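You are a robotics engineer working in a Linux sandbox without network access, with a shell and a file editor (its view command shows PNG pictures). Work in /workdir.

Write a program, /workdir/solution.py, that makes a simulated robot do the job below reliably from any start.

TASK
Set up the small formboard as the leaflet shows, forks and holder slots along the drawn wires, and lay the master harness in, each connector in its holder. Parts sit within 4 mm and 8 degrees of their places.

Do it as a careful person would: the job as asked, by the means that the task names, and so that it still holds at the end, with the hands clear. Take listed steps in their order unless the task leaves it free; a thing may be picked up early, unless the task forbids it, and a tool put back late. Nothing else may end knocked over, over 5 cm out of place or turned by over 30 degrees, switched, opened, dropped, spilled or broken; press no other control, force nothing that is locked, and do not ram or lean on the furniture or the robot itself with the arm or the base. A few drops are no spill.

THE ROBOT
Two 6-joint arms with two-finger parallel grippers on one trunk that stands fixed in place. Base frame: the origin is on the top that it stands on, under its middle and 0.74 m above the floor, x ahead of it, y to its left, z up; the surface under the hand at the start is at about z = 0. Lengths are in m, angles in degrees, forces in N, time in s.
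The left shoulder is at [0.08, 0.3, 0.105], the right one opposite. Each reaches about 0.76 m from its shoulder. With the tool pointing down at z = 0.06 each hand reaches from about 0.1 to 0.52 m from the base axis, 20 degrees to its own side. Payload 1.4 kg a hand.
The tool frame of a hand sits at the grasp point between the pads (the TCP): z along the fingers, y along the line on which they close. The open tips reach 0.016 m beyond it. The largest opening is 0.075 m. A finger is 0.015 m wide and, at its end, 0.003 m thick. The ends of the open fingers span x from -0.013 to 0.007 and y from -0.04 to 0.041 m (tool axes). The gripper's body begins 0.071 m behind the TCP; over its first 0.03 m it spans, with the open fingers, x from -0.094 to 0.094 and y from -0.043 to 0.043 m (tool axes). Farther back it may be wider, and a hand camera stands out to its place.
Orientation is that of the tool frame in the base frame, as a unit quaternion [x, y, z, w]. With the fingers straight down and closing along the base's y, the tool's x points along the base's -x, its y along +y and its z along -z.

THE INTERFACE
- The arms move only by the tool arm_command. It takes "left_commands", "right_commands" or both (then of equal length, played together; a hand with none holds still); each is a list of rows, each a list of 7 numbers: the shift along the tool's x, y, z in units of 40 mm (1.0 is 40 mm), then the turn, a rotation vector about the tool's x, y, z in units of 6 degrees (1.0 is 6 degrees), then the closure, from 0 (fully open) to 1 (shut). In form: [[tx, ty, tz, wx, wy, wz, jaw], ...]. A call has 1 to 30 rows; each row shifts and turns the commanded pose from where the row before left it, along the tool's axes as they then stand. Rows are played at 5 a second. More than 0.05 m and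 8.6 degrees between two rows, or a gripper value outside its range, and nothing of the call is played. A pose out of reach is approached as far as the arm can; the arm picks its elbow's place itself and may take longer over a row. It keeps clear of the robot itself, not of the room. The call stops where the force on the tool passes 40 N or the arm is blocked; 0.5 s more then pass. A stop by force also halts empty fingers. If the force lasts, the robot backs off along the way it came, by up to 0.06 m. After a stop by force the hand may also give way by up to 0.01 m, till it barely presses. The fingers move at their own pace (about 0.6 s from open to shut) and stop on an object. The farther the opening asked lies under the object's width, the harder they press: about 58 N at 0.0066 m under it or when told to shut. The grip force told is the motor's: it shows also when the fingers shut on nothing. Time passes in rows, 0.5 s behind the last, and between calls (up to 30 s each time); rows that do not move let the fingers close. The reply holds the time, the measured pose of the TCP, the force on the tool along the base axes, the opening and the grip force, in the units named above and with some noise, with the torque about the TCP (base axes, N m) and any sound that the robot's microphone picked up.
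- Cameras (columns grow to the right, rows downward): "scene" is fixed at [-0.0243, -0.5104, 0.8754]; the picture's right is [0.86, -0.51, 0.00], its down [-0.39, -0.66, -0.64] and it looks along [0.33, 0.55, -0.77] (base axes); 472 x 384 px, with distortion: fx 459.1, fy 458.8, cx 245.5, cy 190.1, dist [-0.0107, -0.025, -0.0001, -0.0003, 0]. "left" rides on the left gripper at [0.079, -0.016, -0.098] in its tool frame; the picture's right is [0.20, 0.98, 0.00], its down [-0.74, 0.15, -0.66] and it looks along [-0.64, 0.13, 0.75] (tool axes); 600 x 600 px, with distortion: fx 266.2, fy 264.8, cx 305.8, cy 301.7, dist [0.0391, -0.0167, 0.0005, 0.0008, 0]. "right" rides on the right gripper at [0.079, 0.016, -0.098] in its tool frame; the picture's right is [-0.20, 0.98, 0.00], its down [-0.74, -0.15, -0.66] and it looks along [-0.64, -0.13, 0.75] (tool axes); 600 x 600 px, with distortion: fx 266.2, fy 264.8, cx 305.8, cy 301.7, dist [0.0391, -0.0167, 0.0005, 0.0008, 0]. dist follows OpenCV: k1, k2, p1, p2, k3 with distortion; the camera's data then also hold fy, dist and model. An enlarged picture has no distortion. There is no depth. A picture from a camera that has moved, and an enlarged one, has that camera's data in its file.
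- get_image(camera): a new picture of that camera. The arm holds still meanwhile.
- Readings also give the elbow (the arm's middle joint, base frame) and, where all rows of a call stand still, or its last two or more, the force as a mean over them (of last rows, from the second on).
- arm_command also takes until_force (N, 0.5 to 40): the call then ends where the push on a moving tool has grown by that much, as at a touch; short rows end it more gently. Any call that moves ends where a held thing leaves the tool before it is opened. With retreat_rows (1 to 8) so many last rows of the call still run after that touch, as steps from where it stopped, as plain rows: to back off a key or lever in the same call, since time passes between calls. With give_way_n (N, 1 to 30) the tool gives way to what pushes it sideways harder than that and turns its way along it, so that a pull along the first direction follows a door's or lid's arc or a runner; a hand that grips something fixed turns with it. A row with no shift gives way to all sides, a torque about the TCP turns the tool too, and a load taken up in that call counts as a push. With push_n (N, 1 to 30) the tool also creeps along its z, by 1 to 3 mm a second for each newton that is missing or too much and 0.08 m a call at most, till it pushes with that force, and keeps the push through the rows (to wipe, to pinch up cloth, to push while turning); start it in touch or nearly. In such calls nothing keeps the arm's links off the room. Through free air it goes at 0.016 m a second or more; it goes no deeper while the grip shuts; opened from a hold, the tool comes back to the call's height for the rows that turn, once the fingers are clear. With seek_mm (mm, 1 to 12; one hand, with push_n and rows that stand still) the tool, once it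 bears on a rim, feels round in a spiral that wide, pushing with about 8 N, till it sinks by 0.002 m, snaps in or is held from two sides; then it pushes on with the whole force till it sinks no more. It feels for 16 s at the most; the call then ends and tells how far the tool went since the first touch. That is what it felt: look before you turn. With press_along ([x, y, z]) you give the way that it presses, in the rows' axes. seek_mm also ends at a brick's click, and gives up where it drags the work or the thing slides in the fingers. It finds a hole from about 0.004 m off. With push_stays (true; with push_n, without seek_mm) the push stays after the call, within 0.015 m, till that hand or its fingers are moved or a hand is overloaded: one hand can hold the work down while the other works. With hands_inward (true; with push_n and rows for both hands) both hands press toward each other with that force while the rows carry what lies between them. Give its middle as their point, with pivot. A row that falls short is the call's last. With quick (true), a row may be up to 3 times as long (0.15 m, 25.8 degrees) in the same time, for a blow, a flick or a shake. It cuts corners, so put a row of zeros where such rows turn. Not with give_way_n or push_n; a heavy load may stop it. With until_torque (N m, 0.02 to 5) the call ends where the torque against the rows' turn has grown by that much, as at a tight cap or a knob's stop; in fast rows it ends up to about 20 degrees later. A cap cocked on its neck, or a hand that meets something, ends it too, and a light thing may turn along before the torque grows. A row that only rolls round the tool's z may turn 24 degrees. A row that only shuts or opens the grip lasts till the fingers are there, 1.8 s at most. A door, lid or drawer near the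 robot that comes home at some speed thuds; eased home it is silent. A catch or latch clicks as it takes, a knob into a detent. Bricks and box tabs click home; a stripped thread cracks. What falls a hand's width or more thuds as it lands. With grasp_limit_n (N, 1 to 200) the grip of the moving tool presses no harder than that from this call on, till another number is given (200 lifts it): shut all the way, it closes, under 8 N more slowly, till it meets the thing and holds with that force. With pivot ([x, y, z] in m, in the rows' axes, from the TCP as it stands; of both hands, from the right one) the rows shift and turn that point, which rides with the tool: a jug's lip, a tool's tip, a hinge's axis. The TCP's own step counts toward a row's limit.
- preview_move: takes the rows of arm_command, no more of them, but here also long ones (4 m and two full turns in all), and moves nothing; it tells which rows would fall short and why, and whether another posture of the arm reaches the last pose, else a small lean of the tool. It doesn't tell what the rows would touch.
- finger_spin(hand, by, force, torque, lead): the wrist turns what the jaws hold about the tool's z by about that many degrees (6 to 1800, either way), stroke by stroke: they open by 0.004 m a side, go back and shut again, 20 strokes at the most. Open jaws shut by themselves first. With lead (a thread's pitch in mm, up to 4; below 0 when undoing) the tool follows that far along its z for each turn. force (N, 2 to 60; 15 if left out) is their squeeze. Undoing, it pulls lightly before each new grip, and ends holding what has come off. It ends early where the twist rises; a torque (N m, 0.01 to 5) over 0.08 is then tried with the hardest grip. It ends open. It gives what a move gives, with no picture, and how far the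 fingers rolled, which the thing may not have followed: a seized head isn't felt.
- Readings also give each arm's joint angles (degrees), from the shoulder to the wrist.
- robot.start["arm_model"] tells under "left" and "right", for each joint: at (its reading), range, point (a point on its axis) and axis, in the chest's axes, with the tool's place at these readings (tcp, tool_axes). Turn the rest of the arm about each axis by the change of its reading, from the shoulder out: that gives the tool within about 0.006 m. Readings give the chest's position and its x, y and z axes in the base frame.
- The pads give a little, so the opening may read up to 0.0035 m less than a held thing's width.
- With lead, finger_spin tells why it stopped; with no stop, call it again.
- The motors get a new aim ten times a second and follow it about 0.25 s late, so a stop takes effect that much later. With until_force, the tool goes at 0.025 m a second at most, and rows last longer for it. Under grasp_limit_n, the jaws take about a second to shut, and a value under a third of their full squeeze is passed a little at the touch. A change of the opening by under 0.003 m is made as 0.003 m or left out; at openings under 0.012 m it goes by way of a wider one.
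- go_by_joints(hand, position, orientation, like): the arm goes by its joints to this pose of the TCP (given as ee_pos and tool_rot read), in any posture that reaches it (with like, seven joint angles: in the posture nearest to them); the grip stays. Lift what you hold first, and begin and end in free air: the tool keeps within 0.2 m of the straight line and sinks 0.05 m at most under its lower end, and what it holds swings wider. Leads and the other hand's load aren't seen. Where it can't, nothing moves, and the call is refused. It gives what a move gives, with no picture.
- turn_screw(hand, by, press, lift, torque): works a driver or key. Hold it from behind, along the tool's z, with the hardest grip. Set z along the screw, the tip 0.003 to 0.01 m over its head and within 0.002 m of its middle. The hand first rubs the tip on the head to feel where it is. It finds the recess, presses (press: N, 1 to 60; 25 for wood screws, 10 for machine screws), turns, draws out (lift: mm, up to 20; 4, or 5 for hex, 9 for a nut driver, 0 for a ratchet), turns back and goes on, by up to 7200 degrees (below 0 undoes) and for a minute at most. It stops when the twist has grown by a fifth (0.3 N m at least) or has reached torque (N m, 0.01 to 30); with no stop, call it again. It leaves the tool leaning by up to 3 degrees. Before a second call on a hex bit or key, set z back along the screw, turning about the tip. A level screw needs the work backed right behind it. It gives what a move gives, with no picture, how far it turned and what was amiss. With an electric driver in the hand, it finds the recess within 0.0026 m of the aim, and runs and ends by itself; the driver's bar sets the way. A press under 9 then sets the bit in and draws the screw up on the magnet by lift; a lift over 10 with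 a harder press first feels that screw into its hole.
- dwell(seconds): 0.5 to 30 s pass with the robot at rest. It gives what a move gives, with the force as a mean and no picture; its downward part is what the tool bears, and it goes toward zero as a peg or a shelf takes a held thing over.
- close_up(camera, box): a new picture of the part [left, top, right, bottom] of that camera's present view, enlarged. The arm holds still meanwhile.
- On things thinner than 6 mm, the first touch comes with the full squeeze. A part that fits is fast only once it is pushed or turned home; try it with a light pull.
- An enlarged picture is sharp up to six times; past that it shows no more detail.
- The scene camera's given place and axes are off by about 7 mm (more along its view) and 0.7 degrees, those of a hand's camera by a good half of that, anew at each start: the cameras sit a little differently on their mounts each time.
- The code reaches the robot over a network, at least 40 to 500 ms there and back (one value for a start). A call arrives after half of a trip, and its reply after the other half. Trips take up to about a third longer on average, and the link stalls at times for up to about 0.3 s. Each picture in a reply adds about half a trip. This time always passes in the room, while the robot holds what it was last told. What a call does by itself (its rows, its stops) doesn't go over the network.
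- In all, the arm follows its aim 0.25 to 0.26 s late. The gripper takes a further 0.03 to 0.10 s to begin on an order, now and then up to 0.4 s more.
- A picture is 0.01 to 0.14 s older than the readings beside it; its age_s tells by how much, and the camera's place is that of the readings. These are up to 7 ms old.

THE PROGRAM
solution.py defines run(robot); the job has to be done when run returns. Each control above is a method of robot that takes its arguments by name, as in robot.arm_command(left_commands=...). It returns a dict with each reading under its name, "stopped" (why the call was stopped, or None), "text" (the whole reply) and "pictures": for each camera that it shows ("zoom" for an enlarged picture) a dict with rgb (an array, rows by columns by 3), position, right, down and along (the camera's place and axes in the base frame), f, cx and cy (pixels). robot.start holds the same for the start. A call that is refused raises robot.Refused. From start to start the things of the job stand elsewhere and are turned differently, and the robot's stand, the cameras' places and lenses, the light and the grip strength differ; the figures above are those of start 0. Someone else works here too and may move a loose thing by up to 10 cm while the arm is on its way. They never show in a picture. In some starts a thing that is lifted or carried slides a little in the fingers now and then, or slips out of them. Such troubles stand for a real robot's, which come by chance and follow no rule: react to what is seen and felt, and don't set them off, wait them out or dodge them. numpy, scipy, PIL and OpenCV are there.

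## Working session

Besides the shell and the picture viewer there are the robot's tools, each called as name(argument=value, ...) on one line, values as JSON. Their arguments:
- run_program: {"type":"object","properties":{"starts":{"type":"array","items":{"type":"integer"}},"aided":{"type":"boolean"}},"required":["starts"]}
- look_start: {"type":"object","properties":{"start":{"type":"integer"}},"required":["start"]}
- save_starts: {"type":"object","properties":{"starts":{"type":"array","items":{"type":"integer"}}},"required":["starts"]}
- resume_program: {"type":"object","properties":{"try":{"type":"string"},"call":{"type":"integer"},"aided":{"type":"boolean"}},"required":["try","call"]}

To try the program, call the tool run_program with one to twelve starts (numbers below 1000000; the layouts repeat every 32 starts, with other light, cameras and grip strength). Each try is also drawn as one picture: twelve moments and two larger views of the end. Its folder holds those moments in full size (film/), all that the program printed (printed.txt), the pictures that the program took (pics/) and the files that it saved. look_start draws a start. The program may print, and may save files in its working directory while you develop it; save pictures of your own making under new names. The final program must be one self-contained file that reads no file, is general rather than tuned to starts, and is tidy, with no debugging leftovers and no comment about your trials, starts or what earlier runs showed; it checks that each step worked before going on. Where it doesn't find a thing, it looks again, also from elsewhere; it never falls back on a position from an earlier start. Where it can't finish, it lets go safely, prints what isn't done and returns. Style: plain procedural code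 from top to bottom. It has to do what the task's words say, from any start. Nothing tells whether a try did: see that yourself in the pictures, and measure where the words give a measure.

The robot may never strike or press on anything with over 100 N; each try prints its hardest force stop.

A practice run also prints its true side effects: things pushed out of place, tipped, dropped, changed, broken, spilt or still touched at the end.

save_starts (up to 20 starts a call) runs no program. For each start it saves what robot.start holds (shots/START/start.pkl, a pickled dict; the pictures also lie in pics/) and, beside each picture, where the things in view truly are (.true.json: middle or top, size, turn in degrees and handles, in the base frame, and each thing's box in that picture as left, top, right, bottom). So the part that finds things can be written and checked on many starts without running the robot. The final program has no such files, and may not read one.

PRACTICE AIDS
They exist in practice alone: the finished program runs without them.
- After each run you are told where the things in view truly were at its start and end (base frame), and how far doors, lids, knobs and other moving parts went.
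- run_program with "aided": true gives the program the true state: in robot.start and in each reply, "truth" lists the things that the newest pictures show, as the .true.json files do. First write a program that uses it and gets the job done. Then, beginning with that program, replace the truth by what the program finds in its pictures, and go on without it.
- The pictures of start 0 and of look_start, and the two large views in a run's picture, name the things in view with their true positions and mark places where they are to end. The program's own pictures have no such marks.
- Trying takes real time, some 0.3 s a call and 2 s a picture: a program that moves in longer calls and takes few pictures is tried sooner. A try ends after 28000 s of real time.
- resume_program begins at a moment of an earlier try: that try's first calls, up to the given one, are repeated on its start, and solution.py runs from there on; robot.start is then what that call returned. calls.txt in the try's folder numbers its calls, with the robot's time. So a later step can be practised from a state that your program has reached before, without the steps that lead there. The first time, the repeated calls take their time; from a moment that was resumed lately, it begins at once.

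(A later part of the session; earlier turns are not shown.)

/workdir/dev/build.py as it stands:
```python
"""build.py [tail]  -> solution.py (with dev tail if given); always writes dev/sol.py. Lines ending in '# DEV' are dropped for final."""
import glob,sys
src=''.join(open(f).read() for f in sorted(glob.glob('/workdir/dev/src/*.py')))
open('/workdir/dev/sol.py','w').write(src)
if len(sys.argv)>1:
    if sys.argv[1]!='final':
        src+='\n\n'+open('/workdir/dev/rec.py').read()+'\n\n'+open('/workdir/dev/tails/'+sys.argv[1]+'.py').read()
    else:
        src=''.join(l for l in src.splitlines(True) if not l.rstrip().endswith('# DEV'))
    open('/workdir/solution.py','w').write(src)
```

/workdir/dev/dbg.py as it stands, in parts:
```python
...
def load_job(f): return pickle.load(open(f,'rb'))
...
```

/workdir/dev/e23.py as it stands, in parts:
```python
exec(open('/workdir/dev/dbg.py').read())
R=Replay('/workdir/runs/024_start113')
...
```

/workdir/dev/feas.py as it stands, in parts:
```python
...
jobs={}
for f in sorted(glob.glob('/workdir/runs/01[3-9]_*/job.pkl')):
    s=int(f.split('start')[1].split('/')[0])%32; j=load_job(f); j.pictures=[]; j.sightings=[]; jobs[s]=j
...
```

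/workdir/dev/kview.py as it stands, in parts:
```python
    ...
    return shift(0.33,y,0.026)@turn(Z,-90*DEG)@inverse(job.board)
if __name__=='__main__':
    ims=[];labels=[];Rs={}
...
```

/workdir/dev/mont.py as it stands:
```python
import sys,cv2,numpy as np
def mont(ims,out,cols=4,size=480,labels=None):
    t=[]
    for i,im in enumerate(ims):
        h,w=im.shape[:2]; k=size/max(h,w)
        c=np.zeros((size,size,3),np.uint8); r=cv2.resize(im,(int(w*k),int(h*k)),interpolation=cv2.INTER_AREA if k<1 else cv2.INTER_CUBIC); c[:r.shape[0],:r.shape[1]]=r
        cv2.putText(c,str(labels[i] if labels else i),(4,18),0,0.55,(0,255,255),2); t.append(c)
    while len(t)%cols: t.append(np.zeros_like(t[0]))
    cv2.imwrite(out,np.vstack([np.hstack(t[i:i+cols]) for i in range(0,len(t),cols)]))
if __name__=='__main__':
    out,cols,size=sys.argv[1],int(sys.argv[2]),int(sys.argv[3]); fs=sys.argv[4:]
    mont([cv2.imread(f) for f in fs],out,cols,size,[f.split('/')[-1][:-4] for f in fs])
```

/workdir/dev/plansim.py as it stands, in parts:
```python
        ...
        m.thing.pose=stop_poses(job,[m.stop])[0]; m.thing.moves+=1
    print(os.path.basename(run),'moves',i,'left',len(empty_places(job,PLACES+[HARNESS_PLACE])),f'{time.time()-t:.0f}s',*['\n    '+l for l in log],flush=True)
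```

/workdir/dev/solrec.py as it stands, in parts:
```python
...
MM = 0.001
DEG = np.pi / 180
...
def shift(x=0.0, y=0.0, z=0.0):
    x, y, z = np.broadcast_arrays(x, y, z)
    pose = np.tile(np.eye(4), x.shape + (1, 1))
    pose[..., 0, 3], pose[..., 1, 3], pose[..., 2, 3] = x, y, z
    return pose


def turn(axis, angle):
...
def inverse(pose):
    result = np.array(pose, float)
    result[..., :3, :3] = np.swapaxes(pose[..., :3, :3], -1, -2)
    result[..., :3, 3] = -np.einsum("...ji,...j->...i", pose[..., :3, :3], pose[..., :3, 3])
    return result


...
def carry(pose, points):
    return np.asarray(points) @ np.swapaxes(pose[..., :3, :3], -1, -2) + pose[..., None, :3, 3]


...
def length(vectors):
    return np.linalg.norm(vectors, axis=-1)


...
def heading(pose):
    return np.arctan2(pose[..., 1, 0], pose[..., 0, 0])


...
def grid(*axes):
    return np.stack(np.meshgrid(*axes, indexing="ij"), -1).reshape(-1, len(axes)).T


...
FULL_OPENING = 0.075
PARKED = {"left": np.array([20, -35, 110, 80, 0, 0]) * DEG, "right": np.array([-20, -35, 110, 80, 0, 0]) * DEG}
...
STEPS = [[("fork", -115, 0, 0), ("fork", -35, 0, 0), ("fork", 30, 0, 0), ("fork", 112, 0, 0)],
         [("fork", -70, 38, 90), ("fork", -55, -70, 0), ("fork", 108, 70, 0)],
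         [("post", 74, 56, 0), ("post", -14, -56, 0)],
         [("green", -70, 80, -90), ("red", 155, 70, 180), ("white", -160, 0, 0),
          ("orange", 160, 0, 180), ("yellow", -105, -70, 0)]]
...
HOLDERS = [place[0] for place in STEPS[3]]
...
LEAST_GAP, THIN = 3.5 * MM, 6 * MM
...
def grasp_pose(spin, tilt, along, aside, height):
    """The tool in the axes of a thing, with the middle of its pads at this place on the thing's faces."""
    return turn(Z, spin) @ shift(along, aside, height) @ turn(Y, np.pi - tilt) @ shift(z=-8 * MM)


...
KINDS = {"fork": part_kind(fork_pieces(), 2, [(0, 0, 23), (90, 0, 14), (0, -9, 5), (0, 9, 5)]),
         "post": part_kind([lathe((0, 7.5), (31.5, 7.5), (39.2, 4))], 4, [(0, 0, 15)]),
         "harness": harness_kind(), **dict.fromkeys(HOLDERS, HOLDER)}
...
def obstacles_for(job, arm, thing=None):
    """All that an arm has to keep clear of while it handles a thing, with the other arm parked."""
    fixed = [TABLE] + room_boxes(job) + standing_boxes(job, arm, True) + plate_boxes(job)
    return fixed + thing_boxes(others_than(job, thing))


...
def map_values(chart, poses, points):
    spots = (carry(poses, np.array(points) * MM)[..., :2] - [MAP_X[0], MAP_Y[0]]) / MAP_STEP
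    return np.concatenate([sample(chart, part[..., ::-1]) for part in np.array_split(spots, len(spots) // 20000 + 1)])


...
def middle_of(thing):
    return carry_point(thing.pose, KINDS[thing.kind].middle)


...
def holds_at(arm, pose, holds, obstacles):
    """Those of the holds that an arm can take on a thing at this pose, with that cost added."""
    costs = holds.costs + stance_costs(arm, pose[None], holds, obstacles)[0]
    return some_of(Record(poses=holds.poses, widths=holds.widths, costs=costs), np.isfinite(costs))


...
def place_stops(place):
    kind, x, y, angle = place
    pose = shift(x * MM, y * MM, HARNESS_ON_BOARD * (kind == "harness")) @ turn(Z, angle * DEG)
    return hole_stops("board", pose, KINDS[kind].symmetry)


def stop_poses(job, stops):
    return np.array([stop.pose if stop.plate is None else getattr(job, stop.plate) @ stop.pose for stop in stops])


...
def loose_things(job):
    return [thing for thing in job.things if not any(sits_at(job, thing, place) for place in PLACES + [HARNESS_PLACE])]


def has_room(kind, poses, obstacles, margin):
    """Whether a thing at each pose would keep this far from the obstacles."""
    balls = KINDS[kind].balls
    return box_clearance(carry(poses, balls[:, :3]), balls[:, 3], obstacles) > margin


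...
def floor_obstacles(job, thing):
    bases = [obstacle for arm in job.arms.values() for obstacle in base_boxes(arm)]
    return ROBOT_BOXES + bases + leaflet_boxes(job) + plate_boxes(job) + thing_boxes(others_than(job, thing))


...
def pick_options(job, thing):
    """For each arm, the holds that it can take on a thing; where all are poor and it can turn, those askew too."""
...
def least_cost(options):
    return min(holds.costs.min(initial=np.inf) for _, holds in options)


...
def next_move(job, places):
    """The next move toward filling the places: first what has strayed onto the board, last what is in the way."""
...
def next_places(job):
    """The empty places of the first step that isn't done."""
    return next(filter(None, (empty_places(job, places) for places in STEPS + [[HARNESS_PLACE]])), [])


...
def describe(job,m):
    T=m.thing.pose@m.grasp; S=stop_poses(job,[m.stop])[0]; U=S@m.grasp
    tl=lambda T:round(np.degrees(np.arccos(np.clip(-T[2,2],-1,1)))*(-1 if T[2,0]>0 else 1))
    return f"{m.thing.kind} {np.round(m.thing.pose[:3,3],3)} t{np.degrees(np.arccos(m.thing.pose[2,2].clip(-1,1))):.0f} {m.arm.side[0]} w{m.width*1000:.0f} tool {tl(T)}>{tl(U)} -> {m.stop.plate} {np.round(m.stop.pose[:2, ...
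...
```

```bash
cd /workdir/dev; cat > mc.py <<'EOF'
"""mc.py N SEED : shove a part 5-10 cm and topple it; is there a chain of moves to its place"""
import sys; args=sys.argv[1:]
exec(open('/workdir/dev/dbg.py').read())
jobs={}
for f in sorted(glob.glob('/workdir/runs/01[3-9]_*/job.pkl')+glob.glob('/workdir/runs/02*/job.pkl')):
    s=int(f.split('start')[1].split('/')[0])%32; jobs[s]=f
for s,f in jobs.items():
    j=load_job(f); j.pictures=[]; j.sightings=[]; j.robot=Record(n=0,t=0); jobs[s]=j
RESTS={'fork':[(90,0),(90,0),(90,90)],'post':[(90,0)],'holder':[(90,0),(90,180),(90,90),(90,270),(90,90),(90,270),(43,90),(47,0),(0,0)]}
def rest(kind,xy,yaw,tilt,spin):
    p=turn(Z,yaw)@turn(Y,tilt*DEG)@turn(Z,spin*DEG)@shift(*-KINDS[kind].middle)
    return shift(*xy,-carry(p,np.vstack(KINDS[kind].shape.pieces))[:,2].min())@p
def fill(job,kind,rng):
    step=next(s for s in STEPS if kind in [p[0] for p in s]); own=[p for p in step if p[0]==kind]; own=own[rng.integers(len(own))]
    done=[p for s in STEPS[:STEPS.index(step)+1] for p in s if p is not own]
    return [Record(kind=p[0],pose=stop_poses(job,place_stops(p))[0],moves=1) for p in done]
def chain(job,th,log):
    for i in range(6):
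        places=next_places(job)
        if th.kind not in [p[0] for p in places]: return i
        m=next_move(job,places)
        if m is None: return -1-i
        log.append(describe(job,m)); m.thing.pose=stop_poses(job,[m.stop])[0]; m.thing.moves+=1
    return -9
def case(seed):
    rng=np.random.default_rng(seed); s=sorted(jobs)[seed%len(jobs)]; job=jobs[s]
    if not hasattr(job,'orig'): job.orig=[t for t in job.things if t.kind!='harness']
    for arm in job.arms.values(): arm.joints=PARKED[arm.side]; arm.setbacks=[]
    src=job.orig[rng.integers(len(job.orig))]; kind=src.kind if rng.random()<.5 else str(rng.choice(HOLDERS))
    job.things=fill(job,kind,rng); R=RESTS.get(kind,RESTS['holder'])
    for _ in range(200):
        a=rng.uniform(0,2*np.pi); ts=R[rng.integers(len(R))]
        pose=rest(kind,src.pose[:2,3]+rng.uniform(.05,.1)*np.array([np.cos(a),np.sin(a)]),rng.uniform(0,2*np.pi),*ts); th=Record(kind=kind,pose=pose,moves=0)
        if has_room(kind,pose[None],floor_obstacles(job,th),0.003)[0] and map_values(job.table.astype(np.float32),pose[None],KINDS[kind].balls[::6,:3]/MM).min()>.5: break
    job.things.append(th); return s,job,th,ts
if __name__=='__main__':
    seeds=range(int(args[1]),int(args[1])+int(args[0])) if args[0]!='list' else map(int,args[1:])
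    n=bad=0
    for seed in seeds:
        s,job,th,ts=case(seed); p=middle_of(th); ax=heading(th.pose@turn(Y,-90*DEG)); log=[]; t=time.time()
        r=chain(job,th,log); n+=1; bad+=r<0
        if r<0 or r>2 or args[0]=='list': print(seed,'layout',s,th.kind,ts,p[:2].round(3),'r',round(min(length(p[:2]-[.06,y]) for y in(-.3,.3)),3),'axis',round(ax/DEG),'result',r,f'{time.time()-t:.0f}s',*(['\n      '+l for l in log] if r<0 or args[0]=='list' else []),flush=True)
    print('bad',bad,'of',n)
EOF
python3 build.py t2; (timeout 560 python3 mc.py 150 0 > o1.txt 2>&1 &) ; timeout 560 python3 mc.py 150 1000 > o2.txt 2>&1; sleep 5; cat o1.txt o2.txt
```

```text
0 layout 1 fork (90, 0) [0.077 0.151] r 0.15 axis -164 result -3 9s 
      fork [0.096 0.156 0.007] t90 l w5 tool -30>60 -> block [-56  58] 0 c9.1 
      fork [ 0.281 -0.079  0.021] t0 l w23 tool 20>20 -> board [30  0] 0 c0.5
3 layout 4 yellow (90, 0) [0.503 0.193] r 0.456 axis 34 result 3 7s
4 layout 5 yellow (90, 0) [0.503 0.02 ] r 0.525 axis -46 result 3 7s
5 layout 7 yellow (90, 180) [ 0.474 -0.073] r 0.472 axis 157 result 3 8s
9 layout 11 fork (90, 90) [ 0.071 -0.154] r 0.146 axis -30 result -2 5s 
      fork [ 0.054 -0.144  0.012] t90 r w14 tool -30>60 -> board [112   0] 180 c58.9
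10 layout 12 fork (90, 0) [ 0.532 -0.03 ] r 0.544 axis 49 result -4 15s 
      fork [ 0.519 -0.045  0.007] t90 r w23 tool 30>30 -> None [152 -69] 41 c32.0 
      fork [ 0.152 -0.069  0.007] t90 l w23 tool 50>-40 -> block [-112   58] 0 c8.8 
      fork [ 0.245 -0.077  0.021] t0 r w23 tool 20>20 -> board [112   0] 180 c0.5
11 layout 13 fork (90, 90) [ 0.263 -0.32 ] r 0.204 axis -26 result -3 7s 
      fork [ 0.245 -0.311  0.012] t90 r w14 tool -20>70 -> board [ 70 -60] 180 c12.9 
      fork [0.275 0.126 0.026] t0 l w23 tool 0>0 -> board [-115    0] 180 c0.3
12 layout 14 red (90, 180) [ 0.591 -0.136] r 0.556 axis 83 result 3 7s
14 layout 16 fork (90, 0) [ 0.136 -0.224] r 0.107 axis -163 result -4 12s 
      fork [ 0.155 -0.218  0.007] t90 r w23 tool -10>-10 -> None [ 314 -354] 105 c32.0 
      fork [ 0.314 -0.354  0.007] t90 r w23 tool 40>-50 -> block [  0 -58] 90 c9.1 
      fork [ 0.338 -0.242  0.021] t0 r w23 tool 10>10 -> board [112   0] 0 c0.4
15 layout 17 orange (90, 180) [ 0.011 -0.099] r 0.207 axis 53 result 3 8s
17 layout 19 yellow (90, 180) [0.493 0.202] r 0.444 axis -175 result 3 6s
20 layout 22 post (90, 0) [ 0.276 -0.351] r 0.222 axis -5 result 3 21s
21 layout 23 orange (90, 270) [ 0.359 -0.331] r 0.301 axis -7 result 3 7s
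22 layout 24 fork (90, 0) [0.109 0.046] r 0.258 axis 172 result -3 8s 
      fork [0.129 0.043 0.007] t90 r w23 tool 40>-50 -> block [-112  -58] 90 c8.3 
      fork [ 0.232 -0.189  0.021] t0 l w23 tool 30>30 -> board [-35   0] 180 c0.6
25 layout 27 fork (90, 0) [0.115 0.033] r 0.272 axis 70 result -2 1s 
      fork [0.108 0.015 0.007] t90 l w23 tool 50>-40 -> board [-115    0] 0 c6.9
26 layout 28 post (90, 0) [ 0.42  -0.264] r 0.362 axis -67 result 3 19s
28 layout 30 yellow (90, 90) [ 0.467 -0.014] r 0.498 axis 151 result 3 6s
29 layout 31 green (90, 270) [ 0.53  -0.297] r 0.47 axis 7 result 3 5s
30 layout 1 fork (90, 0) [ 0.334 -0.265] r 0.276 axis -48 result -3 7s 
      fork [ 0.321 -0.25   0.007] t90 r w23 tool -20>70 -> board [140 -70] 90 c8.9 
      fork [0.248 0.058 0.026] t0 l w23 tool 0>0 -> board [-115    0] 0 c0.3
33 layout 4 white (90, 90) [ 0.077 -0.13 ] r 0.171 axis 129 result 3 6s
35 layout 7 fork (90, 0) [ 0.147 -0.194] r 0.137 axis 0 result -3 8s 
      fork [ 0.127 -0.194  0.007] t90 r w23 tool -20>70 -> board [ 70 -60] 90 c8.1 
      fork [0.269 0.077 0.026] t0 l w23 tool 10>10 -> board [-35   0] 0 c0.4
38 layout 10 fork (90, 0) [ 0.126 -0.288] r 0.067 axis 102 result -1 0s
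41 layout 13 yellow (90, 90) [0.5   0.027] r 0.517 axis 126 result 3 6s
42 layout 14 fork (90, 0) [ 0.384 -0.396] r 0.338 axis -9 result -4 13s 
      fork [ 0.364 -0.393  0.007] t90 r w23 tool 0>0 -> None [142 -30] 41 c30.6 
      fork [ 0.142 -0.03   0.007] t90 l w23 tool 50>-40 -> board [140 -70] 90 c9.7 
      fork [ 0.258 -0.044  0.026] t0 r w23 tool 10>10 -> board [112   0] 180 c0.4
44 layout 16 fork (90, 0) [0.512 0.062] r 0.511 axis 71 result -3 7s 
      fork [0.506 0.043 0.007] t90 r w23 tool 30>30 -> None [142 -30] 41 c36.4 
      fork [ 0.142 -0.03   0.007] t90 l w23 tool 50>-40 -> board [-115    0] 0 c4.3
47 layout 19 orange (90, 90) [ 0.076 -0.069] r 0.232 axis -161 result 3 8s
52 layout 24 orange (90, 90) [ 0.634 -0.079] r 0.615 axis 42 result 3 6s
56 layout 28 fork (90, 0) [ 0.161 -0.066] r 0.255 axis 85 result -3 8s 
      fork [ 0.16  -0.086  0.007] t90 l w23 tool 50>-40 -> block [-56  58] 0 c6.4 
      fork [ 0.294 -0.074  0.021] t0 l w23 tool 20>20 -> board [30  0] 0 c0.5
58 layout 30 red (90, 270) [ 0.653 -0.08 ] r 0.632 axis -18 result 4 9s
60 layout 1 fork (90, 90) [ 0.154 -0.131] r 0.194 axis -162 result -3 8s 
      fork [ 0.173 -0.125  0.012] t90 r w14 tool 50>-40 -> block [-112    0] 90 c6.2 
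      fork [ 0.225 -0.137  0.021] t0 l w23 tool 20>20 -> board [-35   0] 180 c0.5
62 layout 3 orange (90, 90) [ 0.584 -0.188] r 0.536 axis -27 result 3 6s
64 layout 5 yellow (90, 180) [ 0.419 -0.024] r 0.453 axis 175 result -1 0s
65 layout 7 green (90, 0) [ 0.394 -0.307] r 0.334 axis -20 result 3 6s
67 layout 9 fork (90, 0) [ 0.531 -0.01 ] r 0.553 axis -66 result -4 15s 
      fork [0.523 0.008 0.007] t90 l w23 tool 30>30 -> None [142  30] -167 c32.6 
      fork [0.142 0.03  0.007] t90 r w23 tool 50>-40 -> block [-112   58] 0 c8.9 
      fork [ 0.237 -0.077  0.021] t0 l w23 tool 10>10 -> board [-35   0] 0 c0.4
69 layout 11 white (90, 270) [ 0.354 -0.333] r 0.296 axis -66 result 3 6s
70 layout 12 red (90, 0) [ 0.488 -0.001] r 0.522 axis 113 result 3 8s
71 layout 13 red (90, 270) [ 0.16  -0.304] r 0.1 axis 16 result -1 0s
73 layout 15 fork (90, 90) [0.073 0.15 ] r 0.151 axis 12 result -2 4s 
      fork [0.053 0.146 0.012] t90 l w14 tool -30>60 -> board [-35   0] 180 c12.4
75 layout 17 fork (90, 0) [0.149 0.085] r 0.233 axis -89 result -3 6s 
      fork [0.149 0.105 0.007] t90 r w23 tool 50>-40 -> block [-112    0] 90 c6.3 
      fork [ 0.253 -0.131  0.021] t0 l w23 tool 20>20 -> board [-115    0] 0 c0.5
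78 layout 20 white (90, 180) [0.07  0.112] r 0.188 axis -155 result 3 8s
79 layout 21 fork (90, 0) [ 0.088 -0.164] r 0.139 axis 37 result -3 8s 
      fork [ 0.072 -0.176  0.007] t90 l w23 tool 40>-50 -> block [-112   58] 0 c6.4 
      fork [ 0.238 -0.081  0.021] t0 r w23 tool 20>20 -> board [112   0] 180 c0.5
81 layout 23 fork (90, 0) [ 0.243 -0.3  ] r 0.183 axis -179 result -4 15s 
      fork [ 0.263 -0.3    0.007] t90 r w23 tool 10>10 -> None [ 319 -282] 121 c30.4 
      fork [ 0.319 -0.282  0.007] t90 r w23 tool 40>-50 -> block [-56  58] 0 c9.0 
      fork [ 0.247 -0.073  0.021] t0 l w23 tool 10>10 -> board [-35   0] 0 c0.4
83 layout 25 red (90, 0) [0.475 0.176] r 0.433 axis 134 result 3 7s
85 layout 27 fork (90, 0) [0.508 0.175] r 0.466 axis 64 result -4 12s 
      fork [0.5   0.157 0.007] t90 l w23 tool 30>30 -> None [142  30] -167 c34.1 
      fork [0.142 0.03  0.007] t90 r w23 tool 50>-40 -> block [-112    0] 90 c8.8 
      fork [ 0.238 -0.134  0.021] t0 l w23 tool 20>20 -> board [-115    0] 0 c0.5
87 layout 29 white (90, 90) [ 0.084 -0.024] r 0.277 axis -97 result 3 6s
88 layout 30 red (47, 0) [ 0.565 -0.128] r 0.533 axis 44 result 3 7s
89 layout 31 white (90, 180) [ 0.428 -0.453] r 0.399 axis -36 result 3 7s
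90 layout 1 red (90, 270) [0.498 0.174] r 0.456 axis -4 result 3 6s
92 layout 3 fork (90, 0) [ 0.537 -0.063] r 0.533 axis -51 result -4 14s 
      fork [ 0.525 -0.047  0.007] t90 l w23 tool 30>30 -> None [142 -14] 163 c42.7 
      fork [ 0.142 -0.014  0.007] t90 r w23 tool 50>-40 -> block [0 0] 90 c8.9 
      fork [ 0.348 -0.131  0.021] t0 l w23 tool 30>30 -> board [30  0] 180 c0.6
93 layout 4 yellow (90, 270) [ 0.606 -0.231] r 0.55 axis -85 result -1 0s
95 layout 7 white (90, 90) [ 0.16  -0.004] r 0.312 axis 172 result 3 7s
97 layout 9 fork (90, 0) [ 0.117 -0.225] r 0.094 axis 147 result -3 8s 
      fork [ 0.134 -0.236  0.007] t90 r w5 tool -30>60 -> block [-112   58] 0 c260.5 
      fork [ 0.237 -0.077  0.021] t0 l w23 tool 10>10 -> board [30  0] 0 c0.4
99 layout 11 white (90, 0) [0.488 0.254] r 0.43 axis 34 result 3 6s
100 layout 12 yellow (90, 0) [ 0.52  -0.055] r 0.521 axis -112 result -1 0s
101 layout 13 fork (90, 0) [ 0.112 -0.174] r 0.136 axis -28 result -3 7s 
      fork [ 0.095 -0.165  0.007] t90 r w23 tool -20>70 -> block [-56   0] 0 c8.9 
      fork [ 0.297 -0.139  0.021] t0 r w23 tool 20>20 -> board [112   0] 180 c0.5
104 layout 16 yellow (90, 180) [0.504 0.202] r 0.455 axis -89 result 3 6s
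105 layout 17 orange (90, 270) [ 0.653 -0.087] r 0.63 axis 74 result -1 0s
106 layout 18 orange (90, 270) [ 0.297 -0.216] r 0.252 axis -33 result -1 0s
107 layout 19 fork (90, 0) [ 0.105 -0.096] r 0.208 axis -8 result -3 8s 
      fork [ 0.085 -0.094  0.007] t90 r w23 tool -20>70 -> block [-56   0] 0 c8.2 
      fork [ 0.292 -0.134  0.021] t0 r w23 tool 40>40 -> board [30  0] 180 c0.7
109 layout 21 white (90, 90) [ 0.411 -0.015] r 0.452 axis -159 result -1 0s
112 layout 24 green (90, 180) [ 0.161 -0.219] r 0.129 axis -12 result 3 6s
113 layout 25 fork (90, 0) [ 0.138 -0.031] r 0.28 axis 0 result -3 7s 
      fork [ 0.118 -0.031  0.007] t90 r w23 tool -20>70 -> block [-56  58] 0 c7.6 
      fork [ 0.286 -0.076  0.021] t0 l w23 tool 20>20 -> board [-115    0] 180 c0.5
1000 layout 12 white (90, 180) [ 0.281 -0.282] r 0.221 axis 69 result 3 8s
1001 layout 13 post (90, 0) [ 0.333 -0.252] r 0.277 axis 35 result 3 20s
1002 layout 14 fork (90, 0) [ 0.565 -0.266] r 0.506 axis -160 result -3 9s 
      fork [ 0.584 -0.259  0.007] t90 r w23 tool 40>-50 -> board [ 70 -60] 90 c7.4 
      fork [0.268 0.026 0.026] t0 l w23 tool 10>10 -> board [-35   0] 0 c0.4
1003 layout 15 red (90, 180) [ 0.527 -0.247] r 0.47 axis -11 result 3 8s
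1004 layout 16 post (90, 0) [ 0.181 -0.349] r 0.13 axis -158 result 3 15s
1006 layout 18 red (90, 180) [ 0.464 -0.165] r 0.426 axis -166 result -1 0s
1007 layout 19 green (90, 0) [ 0.238 -0.389] r 0.199 axis -38 result 3 6s
1008 layout 20 green (90, 0) [ 0.555 -0.1  ] r 0.534 axis -56 result 3 6s
1013 layout 25 fork (90, 90) [ 0.281 -0.375] r 0.233 axis 86 result -2 0s 
      fork [ 0.28  -0.395  0.012] t90 r w14 tool -30>60 -> board [112   0] 180 c2.7
1014 layout 26 white (90, 90) [ 0.54  -0.118] r 0.513 axis 84 result 3 5s
1016 layout 28 yellow (90, 180) [ 0.327 -0.096] r 0.336 axis 33 result -1 0s
1019 layout 31 fork (90, 90) [ 0.506 -0.284] r 0.447 axis -178 result -3 5s 
      fork [ 0.526 -0.283  0.012] t90 r w14 tool 40>-50 -> block [  0 -58] 180 c6.9 
      fork [ 0.323 -0.281  0.021] t0 r w23 tool 40>40 -> board [-115    0] 0 c0.9
1020 layout 1 fork (90, 0) [0.137 0.143] r 0.175 axis 111 result -4 15s 
      fork [0.144 0.124 0.007] t90 r w23 tool 10>10 -> None [142 -30] 41 c30.5 
      fork [ 0.142 -0.03   0.007] t90 l w23 tool 50>-40 -> block [-56  58] 0 c8.9 
      fork [ 0.281 -0.079  0.021] t0 l w23 tool 20>20 -> board [30  0] 0 c0.5
1021 layout 2 fork (90, 0) [ 0.522 -0.278] r 0.463 axis -17 result -4 14s 
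      fork [ 0.503 -0.273  0.007] t90 r w23 tool 20>20 -> None [ 262 -201] 49 c31.2 
      fork [ 0.262 -0.201  0.007] t90 r w23 tool -30>60 -> board [ 70 -60] 90 c9.5 
      fork [0.278 0.129 0.026] t0 l w23 tool 0>0 -> board [-35   0] 180 c0.3
1022 layout 3 green (90, 90) [ 0.553 -0.05 ] r 0.552 axis -76 result -1 0s
1024 layout 5 white (90, 270) [ 0.296 -0.005] r 0.377 axis 50 result -1 0s
1027 layout 9 green (90, 0) [ 0.532 -0.009] r 0.555 axis 15 result 3 7s
1028 layout 10 fork (90, 0) [ 0.478 -0.133] r 0.45 axis 53 result -4 16s 
      fork [ 0.466 -0.149  0.007] t90 r w23 tool 10>10 -> None [152 -69] 41 c30.8 
      fork [ 0.152 -0.069  0.007] t90 l w23 tool 50>-40 -> board [ 70 -60] 90 c9.7 
      fork [ 0.271 -0.07   0.026] t0 r w23 tool 0>0 -> board [112   0] 180 c0.3
1030 layout 12 fork (90, 0) [ 0.589 -0.238] r 0.533 axis -110 result -3 6s 
      fork [ 0.596 -0.219  0.007] t90 r w23 tool -30>60 -> block [-112    0] 90 c6.3 
      fork [ 0.244 -0.135  0.021] t0 l w23 tool 20>20 -> board [-115    0] 0 c0.9
1033 layout 15 yellow (90, 90) [0.499 0.135] r 0.469 axis 65 result 3 6s
1035 layout 17 fork (90, 0) [ 0.147 -0.169] r 0.157 axis 2 result -3 7s 
      fork [ 0.127 -0.17   0.007] t90 r w23 tool -20>70 -> block [-56  58] 0 c10.6 
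      fork [ 0.308 -0.072  0.021] t0 l w23 tool 20>20 -> board [-35   0] 0 c0.5
1037 layout 19 white (90, 90) [ 0.068 -0.153] r 0.148 axis -151 result 3 7s
1038 layout 20 fork (90, 0) [ 0.181 -0.024] r 0.301 axis 47 result -3 8s 
      fork [ 0.167 -0.039  0.007] t90 l w23 tool 40>-50 -> block [-112   58] 0 c6.5 
      fork [ 0.23  -0.078  0.021] t0 l w23 tool 10>10 -> board [-35   0] 0 c0.4
1039 layout 21 fork (90, 90) [ 0.431 -0.038] r 0.455 axis -167 result -3 6s 
      fork [ 0.451 -0.033  0.012] t90 l w14 tool 40>-50 -> board [140 -70] 180 c10.3 
      fork [0.262 0.055 0.026] t0 l w23 tool 10>10 -> board [112   0] 180 c0.4
1042 layout 24 fork (90, 0) [0.106 0.037] r 0.267 axis -150 result -4 17s 
      fork [0.123 0.047 0.007] t90 r w23 tool 0>0 -> None [142  30] -167 c30.5 
      fork [0.142 0.03  0.007] t90 r w23 tool 50>-40 -> block [-112   58] 0 c8.9 
      fork [ 0.231 -0.073  0.021] t0 l w23 tool 10>10 -> board [-35   0] 0 c0.4
1043 layout 25 fork (90, 0) [0.483 0.021] r 0.507 axis -148 result -3 8s 
      fork [0.5   0.032 0.007] t90 l w23 tool 40>-50 -> block [-112   58] 0 c6.5 
      fork [ 0.23  -0.076  0.021] t0 l w23 tool 20>20 -> board [-115    0] 180 c0.5
1044 layout 26 green (90, 0) [ 0.62  -0.202] r 0.568 axis -74 result -1 0s
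1045 layout 27 fork (90, 0) [0.482 0.006] r 0.514 axis -163 result -3 7s 
      fork [0.501 0.012 0.007] t90 r w23 tool 50>-40 -> block [-112  -58] 90 c6.6 
      fork [ 0.238 -0.192  0.021] t0 r w23 tool 20>20 -> board [112   0] 180 c0.5
1046 layout 28 green (90, 270) [ 0.245 -0.377] r 0.2 axis 152 result 3 6s
1048 layout 30 fork (90, 90) [ 0.48  -0.031] r 0.499 axis -27 result -4 15s 
      fork [ 0.462 -0.022  0.012] t90 r w14 tool 30>30 -> None [152 -69] -166 c31.0 
      fork [ 0.152 -0.069  0.012] t90 l w14 tool 50>-40 -> block [-56   0] 90 c8.7 
      fork [ 0.296 -0.137  0.021] t0 l w23 tool 30>30 -> board [30  0] 180 c0.6
1050 layout 1 fork (90, 90) [ 0.579 -0.146] r 0.542 axis -80 result -1 0s
1051 layout 2 fork (90, 0) [ 0.379 -0.196] r 0.335 axis -177 result -3 7s 
      fork [ 0.399 -0.195  0.007] t90 r w23 tool 50>-40 -> board [ 70 -60] 90 c7.2 
      fork [0.278 0.129 0.026] t0 l w23 tool 10>10 -> board [112   0] 0 c0.4
1052 layout 3 green (90, 180) [0.266 0.014] r 0.352 axis -147 result -1 0s
1053 layout 4 fork (90, 0) [ 0.175 -0.191] r 0.158 axis 121 result -2 1s 
      fork [ 0.185 -0.209  0.007] t90 r w23 tool -30>60 -> board [112   0] 180 c3.6
1055 layout 7 fork (90, 0) [ 0.106 -0.099] r 0.206 axis 133 result -4 15s 
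      fork [ 0.12  -0.114  0.007] t90 r w23 tool 0>0 -> None [152 -69] 41 c30.0 
      fork [ 0.152 -0.069  0.007] t90 l w23 tool 50>-40 -> block [-56  58] 0 c8.8 
      fork [ 0.291 -0.13   0.021] t0 r w23 tool 20>20 -> board [112   0] 180 c0.5
1057 layout 9 fork (90, 0) [0.469 0.26 ] r 0.411 axis -97 result -3 9s 
      fork [0.471 0.28  0.007] t90 l w5 tool 30>-60 -> board [ 70 -60] 90 c11.5 
      fork [0.267 0.13  0.026] t0 l w23 tool 0>0 -> board [-35   0] 0 c0.3
1060 layout 12 fork (90, 0) [ 0.367 -0.308] r 0.307 axis 35 result -4 15s 
      fork [ 0.351 -0.32   0.007] t90 r w23 tool 0>0 -> None [152 -69] 41 c30.5 
      fork [ 0.152 -0.069  0.007] t90 l w23 tool 50>-40 -> block [-112   58] 0 c8.8 
      fork [ 0.245 -0.077  0.021] t0 r w23 tool 20>20 -> board [112   0] 180 c0.5
1061 layout 13 orange (90, 0) [ 0.138 -0.188] r 0.137 axis -165 result 3 8s
1062 layout 14 fork (90, 0) [ 0.185 -0.129] r 0.212 axis 12 result -4 16s 
      fork [ 0.166 -0.133  0.007] t90 r w23 tool 0>0 -> None [142 -30] 41 c30.1 
      fork [ 0.142 -0.03   0.007] t90 l w23 tool 50>-40 -> board [140 -70] 90 c9.8 
      fork [ 0.258 -0.044  0.026] t0 l w23 tool 20>20 -> board [30  0] 0 c0.5
1066 layout 18 white (90, 90) [ 0.512 -0.052] r 0.515 axis -16 result 3 5s
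1069 layout 21 yellow (90, 180) [ 0.397 -0.032] r 0.43 axis -5 result -1 0s
1070 layout 22 red (90, 270) [ 0.243 -0.402] r 0.209 axis 68 result 3 6s
1072 layout 24 white (90, 0) [0.069 0.059] r 0.241 axis -56 result 3 7s
1074 layout 26 yellow (90, 180) [ 0.463 -0.079] r 0.46 axis -15 result -1 0s
1075 layout 27 orange (90, 90) [ 0.368 -0.207] r 0.321 axis -58 result -1 0s
1076 layout 28 green (90, 90) [ 0.633 -0.16 ] r 0.59 axis 112 result -1 0s
1080 layout 1 yellow (90, 90) [0.166 0.023] r 0.297 axis 71 result 3 6s
1083 layout 4 white (90, 90) [ 0.365 -0.067] r 0.384 axis -153 result -1 0s
1086 layout 8 fork (90, 90) [ 0.124 -0.029] r 0.278 axis -58 result -2 1s 
      fork [ 0.114 -0.012  0.012] t90 r w14 tool -30>60 -> board [112   0] 180 c4.0
1087 layout 9 fork (90, 0) [ 0.099 -0.021] r 0.281 axis -68 result -3 8s 
      fork [ 0.092 -0.003  0.007] t90 r w23 tool 50>-40 -> block [-112   58] 0 c6.4 
      fork [ 0.237 -0.077  0.021] t0 l w23 tool 10>10 -> board [-35   0] 0 c0.4
1090 layout 12 fork (90, 0) [ 0.546 -0.164] r 0.505 axis -4 result -4 15s 
      fork [ 0.526 -0.162  0.007] t90 r w23 tool 20>20 -> None [152 -69] 41 c31.5 
      fork [ 0.152 -0.069  0.007] t90 l w23 tool 50>-40 -> block [-112   58] 0 c8.9 
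      fork [ 0.245 -0.077  0.021] t0 l w23 tool 20>20 -> board [30  0] 0 c0.5
1092 layout 14 post (90, 0) [0.033 0.128] r 0.174 axis -165 result 3 17s
1094 layout 16 fork (90, 90) [0.505 0.081] r 0.496 axis 78 result -4 14s 
      fork [0.5   0.061 0.012] t90 r w14 tool 55>55 -> None [142 -30] -166 c34.3 
      fork [ 0.142 -0.03   0.012] t90 l w14 tool 50>-40 -> block [-56  58] 90 c8.7 
      fork [ 0.283 -0.126  0.021] t0 l w23 tool 20>20 -> board [30  0] 180 c0.5
1095 layout 17 fork (90, 0) [ 0.193 -0.323] r 0.135 axis -152 result -3 7s 
      fork [ 0.211 -0.314  0.007] t90 r w5 tool 30>-60 -> board [140 -70] 90 c12.1 
      fork [0.272 0.064 0.026] t0 l w23 tool 0>0 -> board [-35   0] 0 c0.3
1096 layout 18 yellow (90, 270) [ 0.324 -0.167] r 0.295 axis 0 result -1 0s
1098 layout 20 fork (90, 0) [ 0.147 -0.051] r 0.264 axis -130 result -3 8s 
      fork [ 0.16  -0.036  0.007] t90 r w23 tool 50>-40 -> block [-112   58] 0 c6.4 
      fork [ 0.23  -0.078  0.021] t0 l w23 tool 10>10 -> board [30  0] 0 c0.4
1101 layout 23 fork (90, 90) [ 0.354 -0.348] r 0.298 axis -161 result -2 0s 
      fork [ 0.373 -0.342  0.012] t90 r w14 tool 50>-40 -> board [112   0] 180 c3.1
```

```bash
cd /workdir/dev; python3 - <<'EOF'
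s=open('mc.py').read()
s=s.replace("if th.kind not in [p[0] for p in places]: return i","if th not in loose_things(job): return i".replace("th not in loose_things(job)","not any(t is th for t in loose_things(job))"))
s=s.replace(""".min()>.5: break
    job.things.append(th)""",""".min()>.5: break
    else: return None
    job.things.append(th)""")
s=s[:s.index("if __name__")]+'''if __name__=='__main__':
    seeds=range(int(args[1]),int(args[1])+int(args[0])) if args[0]!='list' else map(int,args[1:])
    n=0; bad=[]
    for seed in seeds:
        c=case(seed)
        if c is None: continue
        s,job,th,ts=c; p=middle_of(th); ax=heading(th.pose@turn(Y,-90*DEG)); log=[]; t=time.time(); n+=1
        cost=least_cost(pick_options(job,th))
        r=chain(job,th,log) if args[0]=='list' else 0
        b=min((p[:2]-[.06,y] for y in(-.3,.3)),key=length); rel=(ax-np.arctan2(b[1],b[0]))/DEG%180
        if not np.isfinite(cost): bad.append(seed)
        if not np.isfinite(cost) or args[0]=='list': print(seed,'L',s,th.kind,ts,p[:2].round(3),'r',round(length(b),3),'rel',round(rel),'cost',round(cost,1),r,*['\\n      '+l for l in log],flush=True)
    print('bad',len(bad),'of',n,*bad)
'''
open('mc.py','w').write(s)
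EOF
(timeout 560 python3 mc.py 600 0 > o1.txt 2>&1 &) ; timeout 560 python3 mc.py 600 1000 > o2.txt 2>&1; sleep 8; cat o1.txt o2.txt | cut -c1-200
```

```text
38 L 10 fork (90, 0) [ 0.126 -0.288] r 0.067 rel 92 cost inf 0
64 L 5 yellow (90, 180) [ 0.419 -0.024] r 0.453 rel 137 cost inf 0
71 L 13 red (90, 270) [ 0.16  -0.304] r 0.1 rel 19 cost inf 0
93 L 4 yellow (90, 270) [ 0.606 -0.231] r 0.55 rel 88 cost inf 0
100 L 12 yellow (90, 0) [ 0.52  -0.055] r 0.521 rel 40 cost inf 0
105 L 17 orange (90, 270) [ 0.653 -0.087] r 0.63 rel 54 cost inf 0
184 L 5 green (90, 90) [ 0.661 -0.184] r 0.612 rel 75 cost inf 0
190 L 12 fork (90, 0) [ 0.653 -0.216] r 0.599 rel 132 cost inf 0
199 L 21 orange (90, 270) [ 0.684 -0.141] r 0.644 rel 165 cost inf 0
212 L 3 fork (90, 0) [ 0.121 -0.259] r 0.074 rel 17 cost inf 0
221 L 13 fork (90, 0) [ 0.644 -0.178] r 0.596 rel 124 cost inf 0
230 L 22 green (90, 0) [ 0.677 -0.219] r 0.622 rel 145 cost inf 0
243 L 4 white (90, 270) [ 0.039 -0.144] r 0.157 rel 21 cost inf 0
244 L 5 post (90, 0) [ 0.614 -0.096] r 0.59 rel 32 cost inf 0
247 L 9 orange (90, 90) [ 0.048 -0.138] r 0.162 rel 24 cost inf 0
254 L 16 white (90, 0) [ 0.289 -0.074] r 0.322 rel 129 cost inf 0
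256 L 18 orange (90, 0) [ 0.672 -0.306] r 0.612 rel 126 cost inf 0
260 L 22 yellow (90, 0) [ 0.306 -0.127] r 0.301 rel 163 cost inf 0
274 L 5 white (90, 0) [ 0.3   -0.023] r 0.366 rel 115 cost inf 0
279 L 11 green (90, 180) [ 0.178 -0.011] r 0.312 rel 42 cost inf 0
283 L 15 fork (90, 0) [-0.007 -0.134] r 0.179 rel 30 cost inf 0
318 L 20 yellow (90, 270) [ 0.13  -0.266] r 0.078 rel 72 cost inf 0
319 L 21 red (90, 90) [ 0.592 -0.131] r 0.558 rel 161 cost inf 0
324 L 26 red (90, 90) [ 0.633 -0.103] r 0.606 rel 153 cost inf 0
345 L 17 fork (90, 0) [ 0.697 -0.144] r 0.656 rel 161 cost inf 0
382 L 24 red (90, 90) [ 0.142 -0.266] r 0.089 rel 172 cost inf 0
414 L 26 white (90, 90) [ 0.18  -0.239] r 0.135 rel 9 cost inf 0
416 L 28 yellow (90, 180) [ 0.375 -0.022] r 0.42 rel 139 cost inf 0
457 L 9 red (90, 90) [ 0.568 -0.254] r 0.51 rel 94 cost inf 0
458 L 10 fork (90, 90) [ 0.169 -0.283] r 0.11 rel 34 cost inf 0
475 L 27 green (90, 90) [ 0.635 -0.043] r 0.63 rel 82 cost inf 0
479 L 31 red (47, 0) [ 0.65  -0.192] r 0.6 rel 96 cost inf 0
485 L 7 post (90, 0) [ 0.024 -0.101] r 0.202 rel 9 cost inf 0
498 L 20 orange (90, 180) [ 0.336 -0.025] r 0.39 rel 150 cost inf 0
507 L 29 yellow (90, 0) [ 0.544 -0.003] r 0.568 rel 82 cost inf 0
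520 L 12 fork (90, 0) [ 0.628 -0.143] r 0.59 rel 73 cost inf 0
557 L 19 fork (90, 0) [ 0.598 -0.045] r 0.595 rel 131 cost inf 0
570 L 1 fork (90, 0) [ 0.027 -0.126] r 0.177 rel 168 cost inf 0
584 L 16 yellow (90, 180) [ 0.412 -0.073] r 0.418 rel 152 cost inf 0
593 L 25 orange (90, 90) [ 0.628 -0.076] r 0.61 rel 167 cost inf 0
bad 40 of 580 38 64 71 93 100 105 184 190 199 212 221 230 243 244 247 254 256 260 274 279 283 318 319 324 345 382 414 416 457 458 475 479 485 498 507 520 557 570 584 593
1006 L 18 red (90, 180) [ 0.464 -0.165] r 0.426 rel 176 cost inf 0
1022 L 3 green (90, 90) [ 0.553 -0.05 ] r 0.552 rel 77 cost inf 0
1044 L 26 green (90, 0) [ 0.62  -0.202] r 0.568 rel 96 cost inf 0
1050 L 1 fork (90, 90) [ 0.579 -0.146] r 0.542 rel 84 cost inf 0
1069 L 21 yellow (90, 180) [ 0.397 -0.032] r 0.43 rel 137 cost inf 0
1074 L 26 yellow (90, 180) [ 0.463 -0.079] r 0.46 rel 136 cost inf 0
1076 L 28 green (90, 90) [ 0.633 -0.16 ] r 0.59 rel 98 cost inf 0
1096 L 18 yellow (90, 270) [ 0.324 -0.167] r 0.295 rel 153 cost inf 0
1105 L 27 orange (90, 270) [ 0.546 -0.066] r 0.539 rel 84 cost inf 0
1151 L 13 orange (90, 270) [ 0.516 -0.053] r 0.519 rel 62 cost inf 0
1186 L 18 fork (90, 0) [ 0.696 -0.222] r 0.64 rel 173 cost inf 0
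1197 L 29 orange (90, 90) [ 0.29  -0.245] r 0.237 rel 153 cost inf 0
1216 L 18 green (90, 90) [ 0.118 -0.339] r 0.07 rel 171 cost inf 0
1222 L 24 green (90, 270) [ 0.57  -0.069] r 0.56 rel 1 cost inf 0
1223 L 25 green (90, 90) [ 0.131 -0.246] r 0.089 rel 161 cost inf 0
1242 L 14 yellow (90, 180) [ 0.581 -0.125] r 0.55 rel 38 cost inf 0
1267 L 9 green (90, 90) [ 0.607 -0.108] r 0.58 rel 102 cost inf 0
1271 L 13 yellow (90, 0) [ 0.594 -0.063] r 0.584 rel 24 cost inf 0
1286 L 28 green (90, 0) [ 0.667 -0.179] r 0.619 rel 103 cost inf 0
1292 L 3 green (90, 0) [ 0.447 -0.021] r 0.477 rel 146 cost inf 0
1316 L 28 white (90, 90) [0.166 0.289] r 0.107 rel 76 cost inf 0
1342 L 24 yellow (90, 180) [ 0.267 -0.019] r 0.349 rel 131 cost inf 0
1346 L 28 fork (90, 0) [ 0.045 -0.118] r 0.183 rel 18 cost inf 0
1350 L 1 fork (90, 0) [ 0.579 -0.13 ] r 0.546 rel 107 cost inf 0
1354 L 5 white (90, 90) [ 0.602 -0.098] r 0.578 rel 166 cost inf 0
1367 L 19 red (90, 90) [ 0.636 -0.159] r 0.593 rel 69 cost inf 0
1374 L 26 yellow (90, 180) [ 0.583 -0.217] r 0.529 rel 99 cost inf 0
1385 L 7 orange (90, 90) [ 0.632 -0.141] r 0.593 rel 70 cost inf 0
1401 L 23 fork (90, 90) [-0.002  0.234] r 0.091 rel 158 cost inf 0
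1427 L 19 fork (90, 0) [ 0.599 -0.061] r 0.59 rel 131 cost inf 0
1456 L 18 red (90, 270) [ 0.121 -0.292] r 0.062 rel 114 cost inf 0
1464 L 26 fork (90, 0) [ 0.567 -0.216] r 0.514 rel 85 cost inf 0
1465 L 27 white (90, 90) [ 0.67  -0.248] r 0.612 rel 124 cost inf 0
1479 L 11 orange (90, 90) [ 0.008 -0.13 ] r 0.178 rel 8 cost inf 0
1480 L 12 fork (90, 0) [ 0.645 -0.224] r 0.59 rel 115 cost inf 0
1501 L 2 green (90, 180) [ 0.604 -0.031] r 0.606 rel 65 cost inf 0
1513 L 15 post (90, 0) [ 0.117 -0.276] r 0.062 rel 86 cost inf 0
1519 L 21 white (90, 0) [ 0.669 -0.133] r 0.632 rel 175 cost inf 0
1544 L 16 fork (90, 0) [ 0.578 -0.012] r 0.593 rel 163 cost inf 0
1554 L 26 yellow (90, 90) [ 0.511 -0.108] r 0.491 rel 75 cost inf 0
1579 L 21 fork (90, 90) [-0.006 -0.079] r 0.231 rel 7 cost inf 0
1589 L 31 fork (90, 90) [ 0.177 -0.216] r 0.144 rel 50 cost inf 0
1590 L 1 green (90, 270) [ 0.59  -0.047] r 0.587 rel 135 cost inf 0
bad 43 of 587 1006 1022 1044 1050 1069 1074 1076 1096 1105 1151 1186 1197 1216 1222 1223 1242 1267 1271 1286 1292 1316 1342 1346 1350 1354 1367 1374 1385 1401 1427 1456 1464 1465 1479 1480 1501 1513 1
```

```bash
cd /workdir/dev; tail -qn1 o1.txt o2.txt | cut -d' ' -f5- | tr '\n' ' ' > bad.txt; cat > e26.py <<'EOF'
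exec(open('/workdir/dev/mc.py').read().split("if __name__")[0])
def rough_grasps(thing):
    corners=carry(thing.pose,np.vstack(KINDS[thing.kind].shape.pieces)); middle=middle_of(thing)
    spin,tilt,along,height=grid(np.arange(0,360,15)*DEG,np.arange(-70,71,10)*DEG,np.array([-6,0,6])*MM,np.array([0,5,10])*MM)
    tools=shift(*middle)@grasp_pose(spin,tilt,along,0,height)
    across=carry(inverse(tools),corners)[...,1]; low,high=across.min(1),across.max(1)
    tools=tools@shift(y=(low+high)/2); widths=high-low
    keep=(widths<FULL_OPENING-2*LEAST_GAP)&(middle[2]+height<corners[:,2].max())
    return Record(poses=inverse(thing.pose)@tools[keep],widths=widths[keep],costs=np.zeros(keep.sum()))
n=0;left=[]
for seed in map(int,open('bad.txt').read().split()):
    s,job,th,ts=case(seed); G=rough_grasps(th); p=middle_of(th)
    op=[(arm,holds_at(arm,th.pose,G,obstacles_for(job,arm,th))) for arm in job.arms.values()]
    c=least_cost(op); n+=1
    if not c<30: left.append(seed); print(seed,th.kind,ts,p[:2].round(3),'r',round(min(length(p[:2]-[.06,y]) for y in(-.3,.3)),3),round(c,1))
print(len(left),'of',n)
EOF
timeout 550 python3 e26.py
```

```text
38 fork (90, 0) [ 0.126 -0.288] r 0.067 inf
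475 green (90, 90) [ 0.635 -0.043] r 0.63 inf
1216 green (90, 90) [ 0.118 -0.339] r 0.07 135.8
1456 red (90, 270) [ 0.121 -0.292] r 0.062 inf
1513 post (90, 0) [ 0.117 -0.276] r 0.062 inf
5 of 83
```

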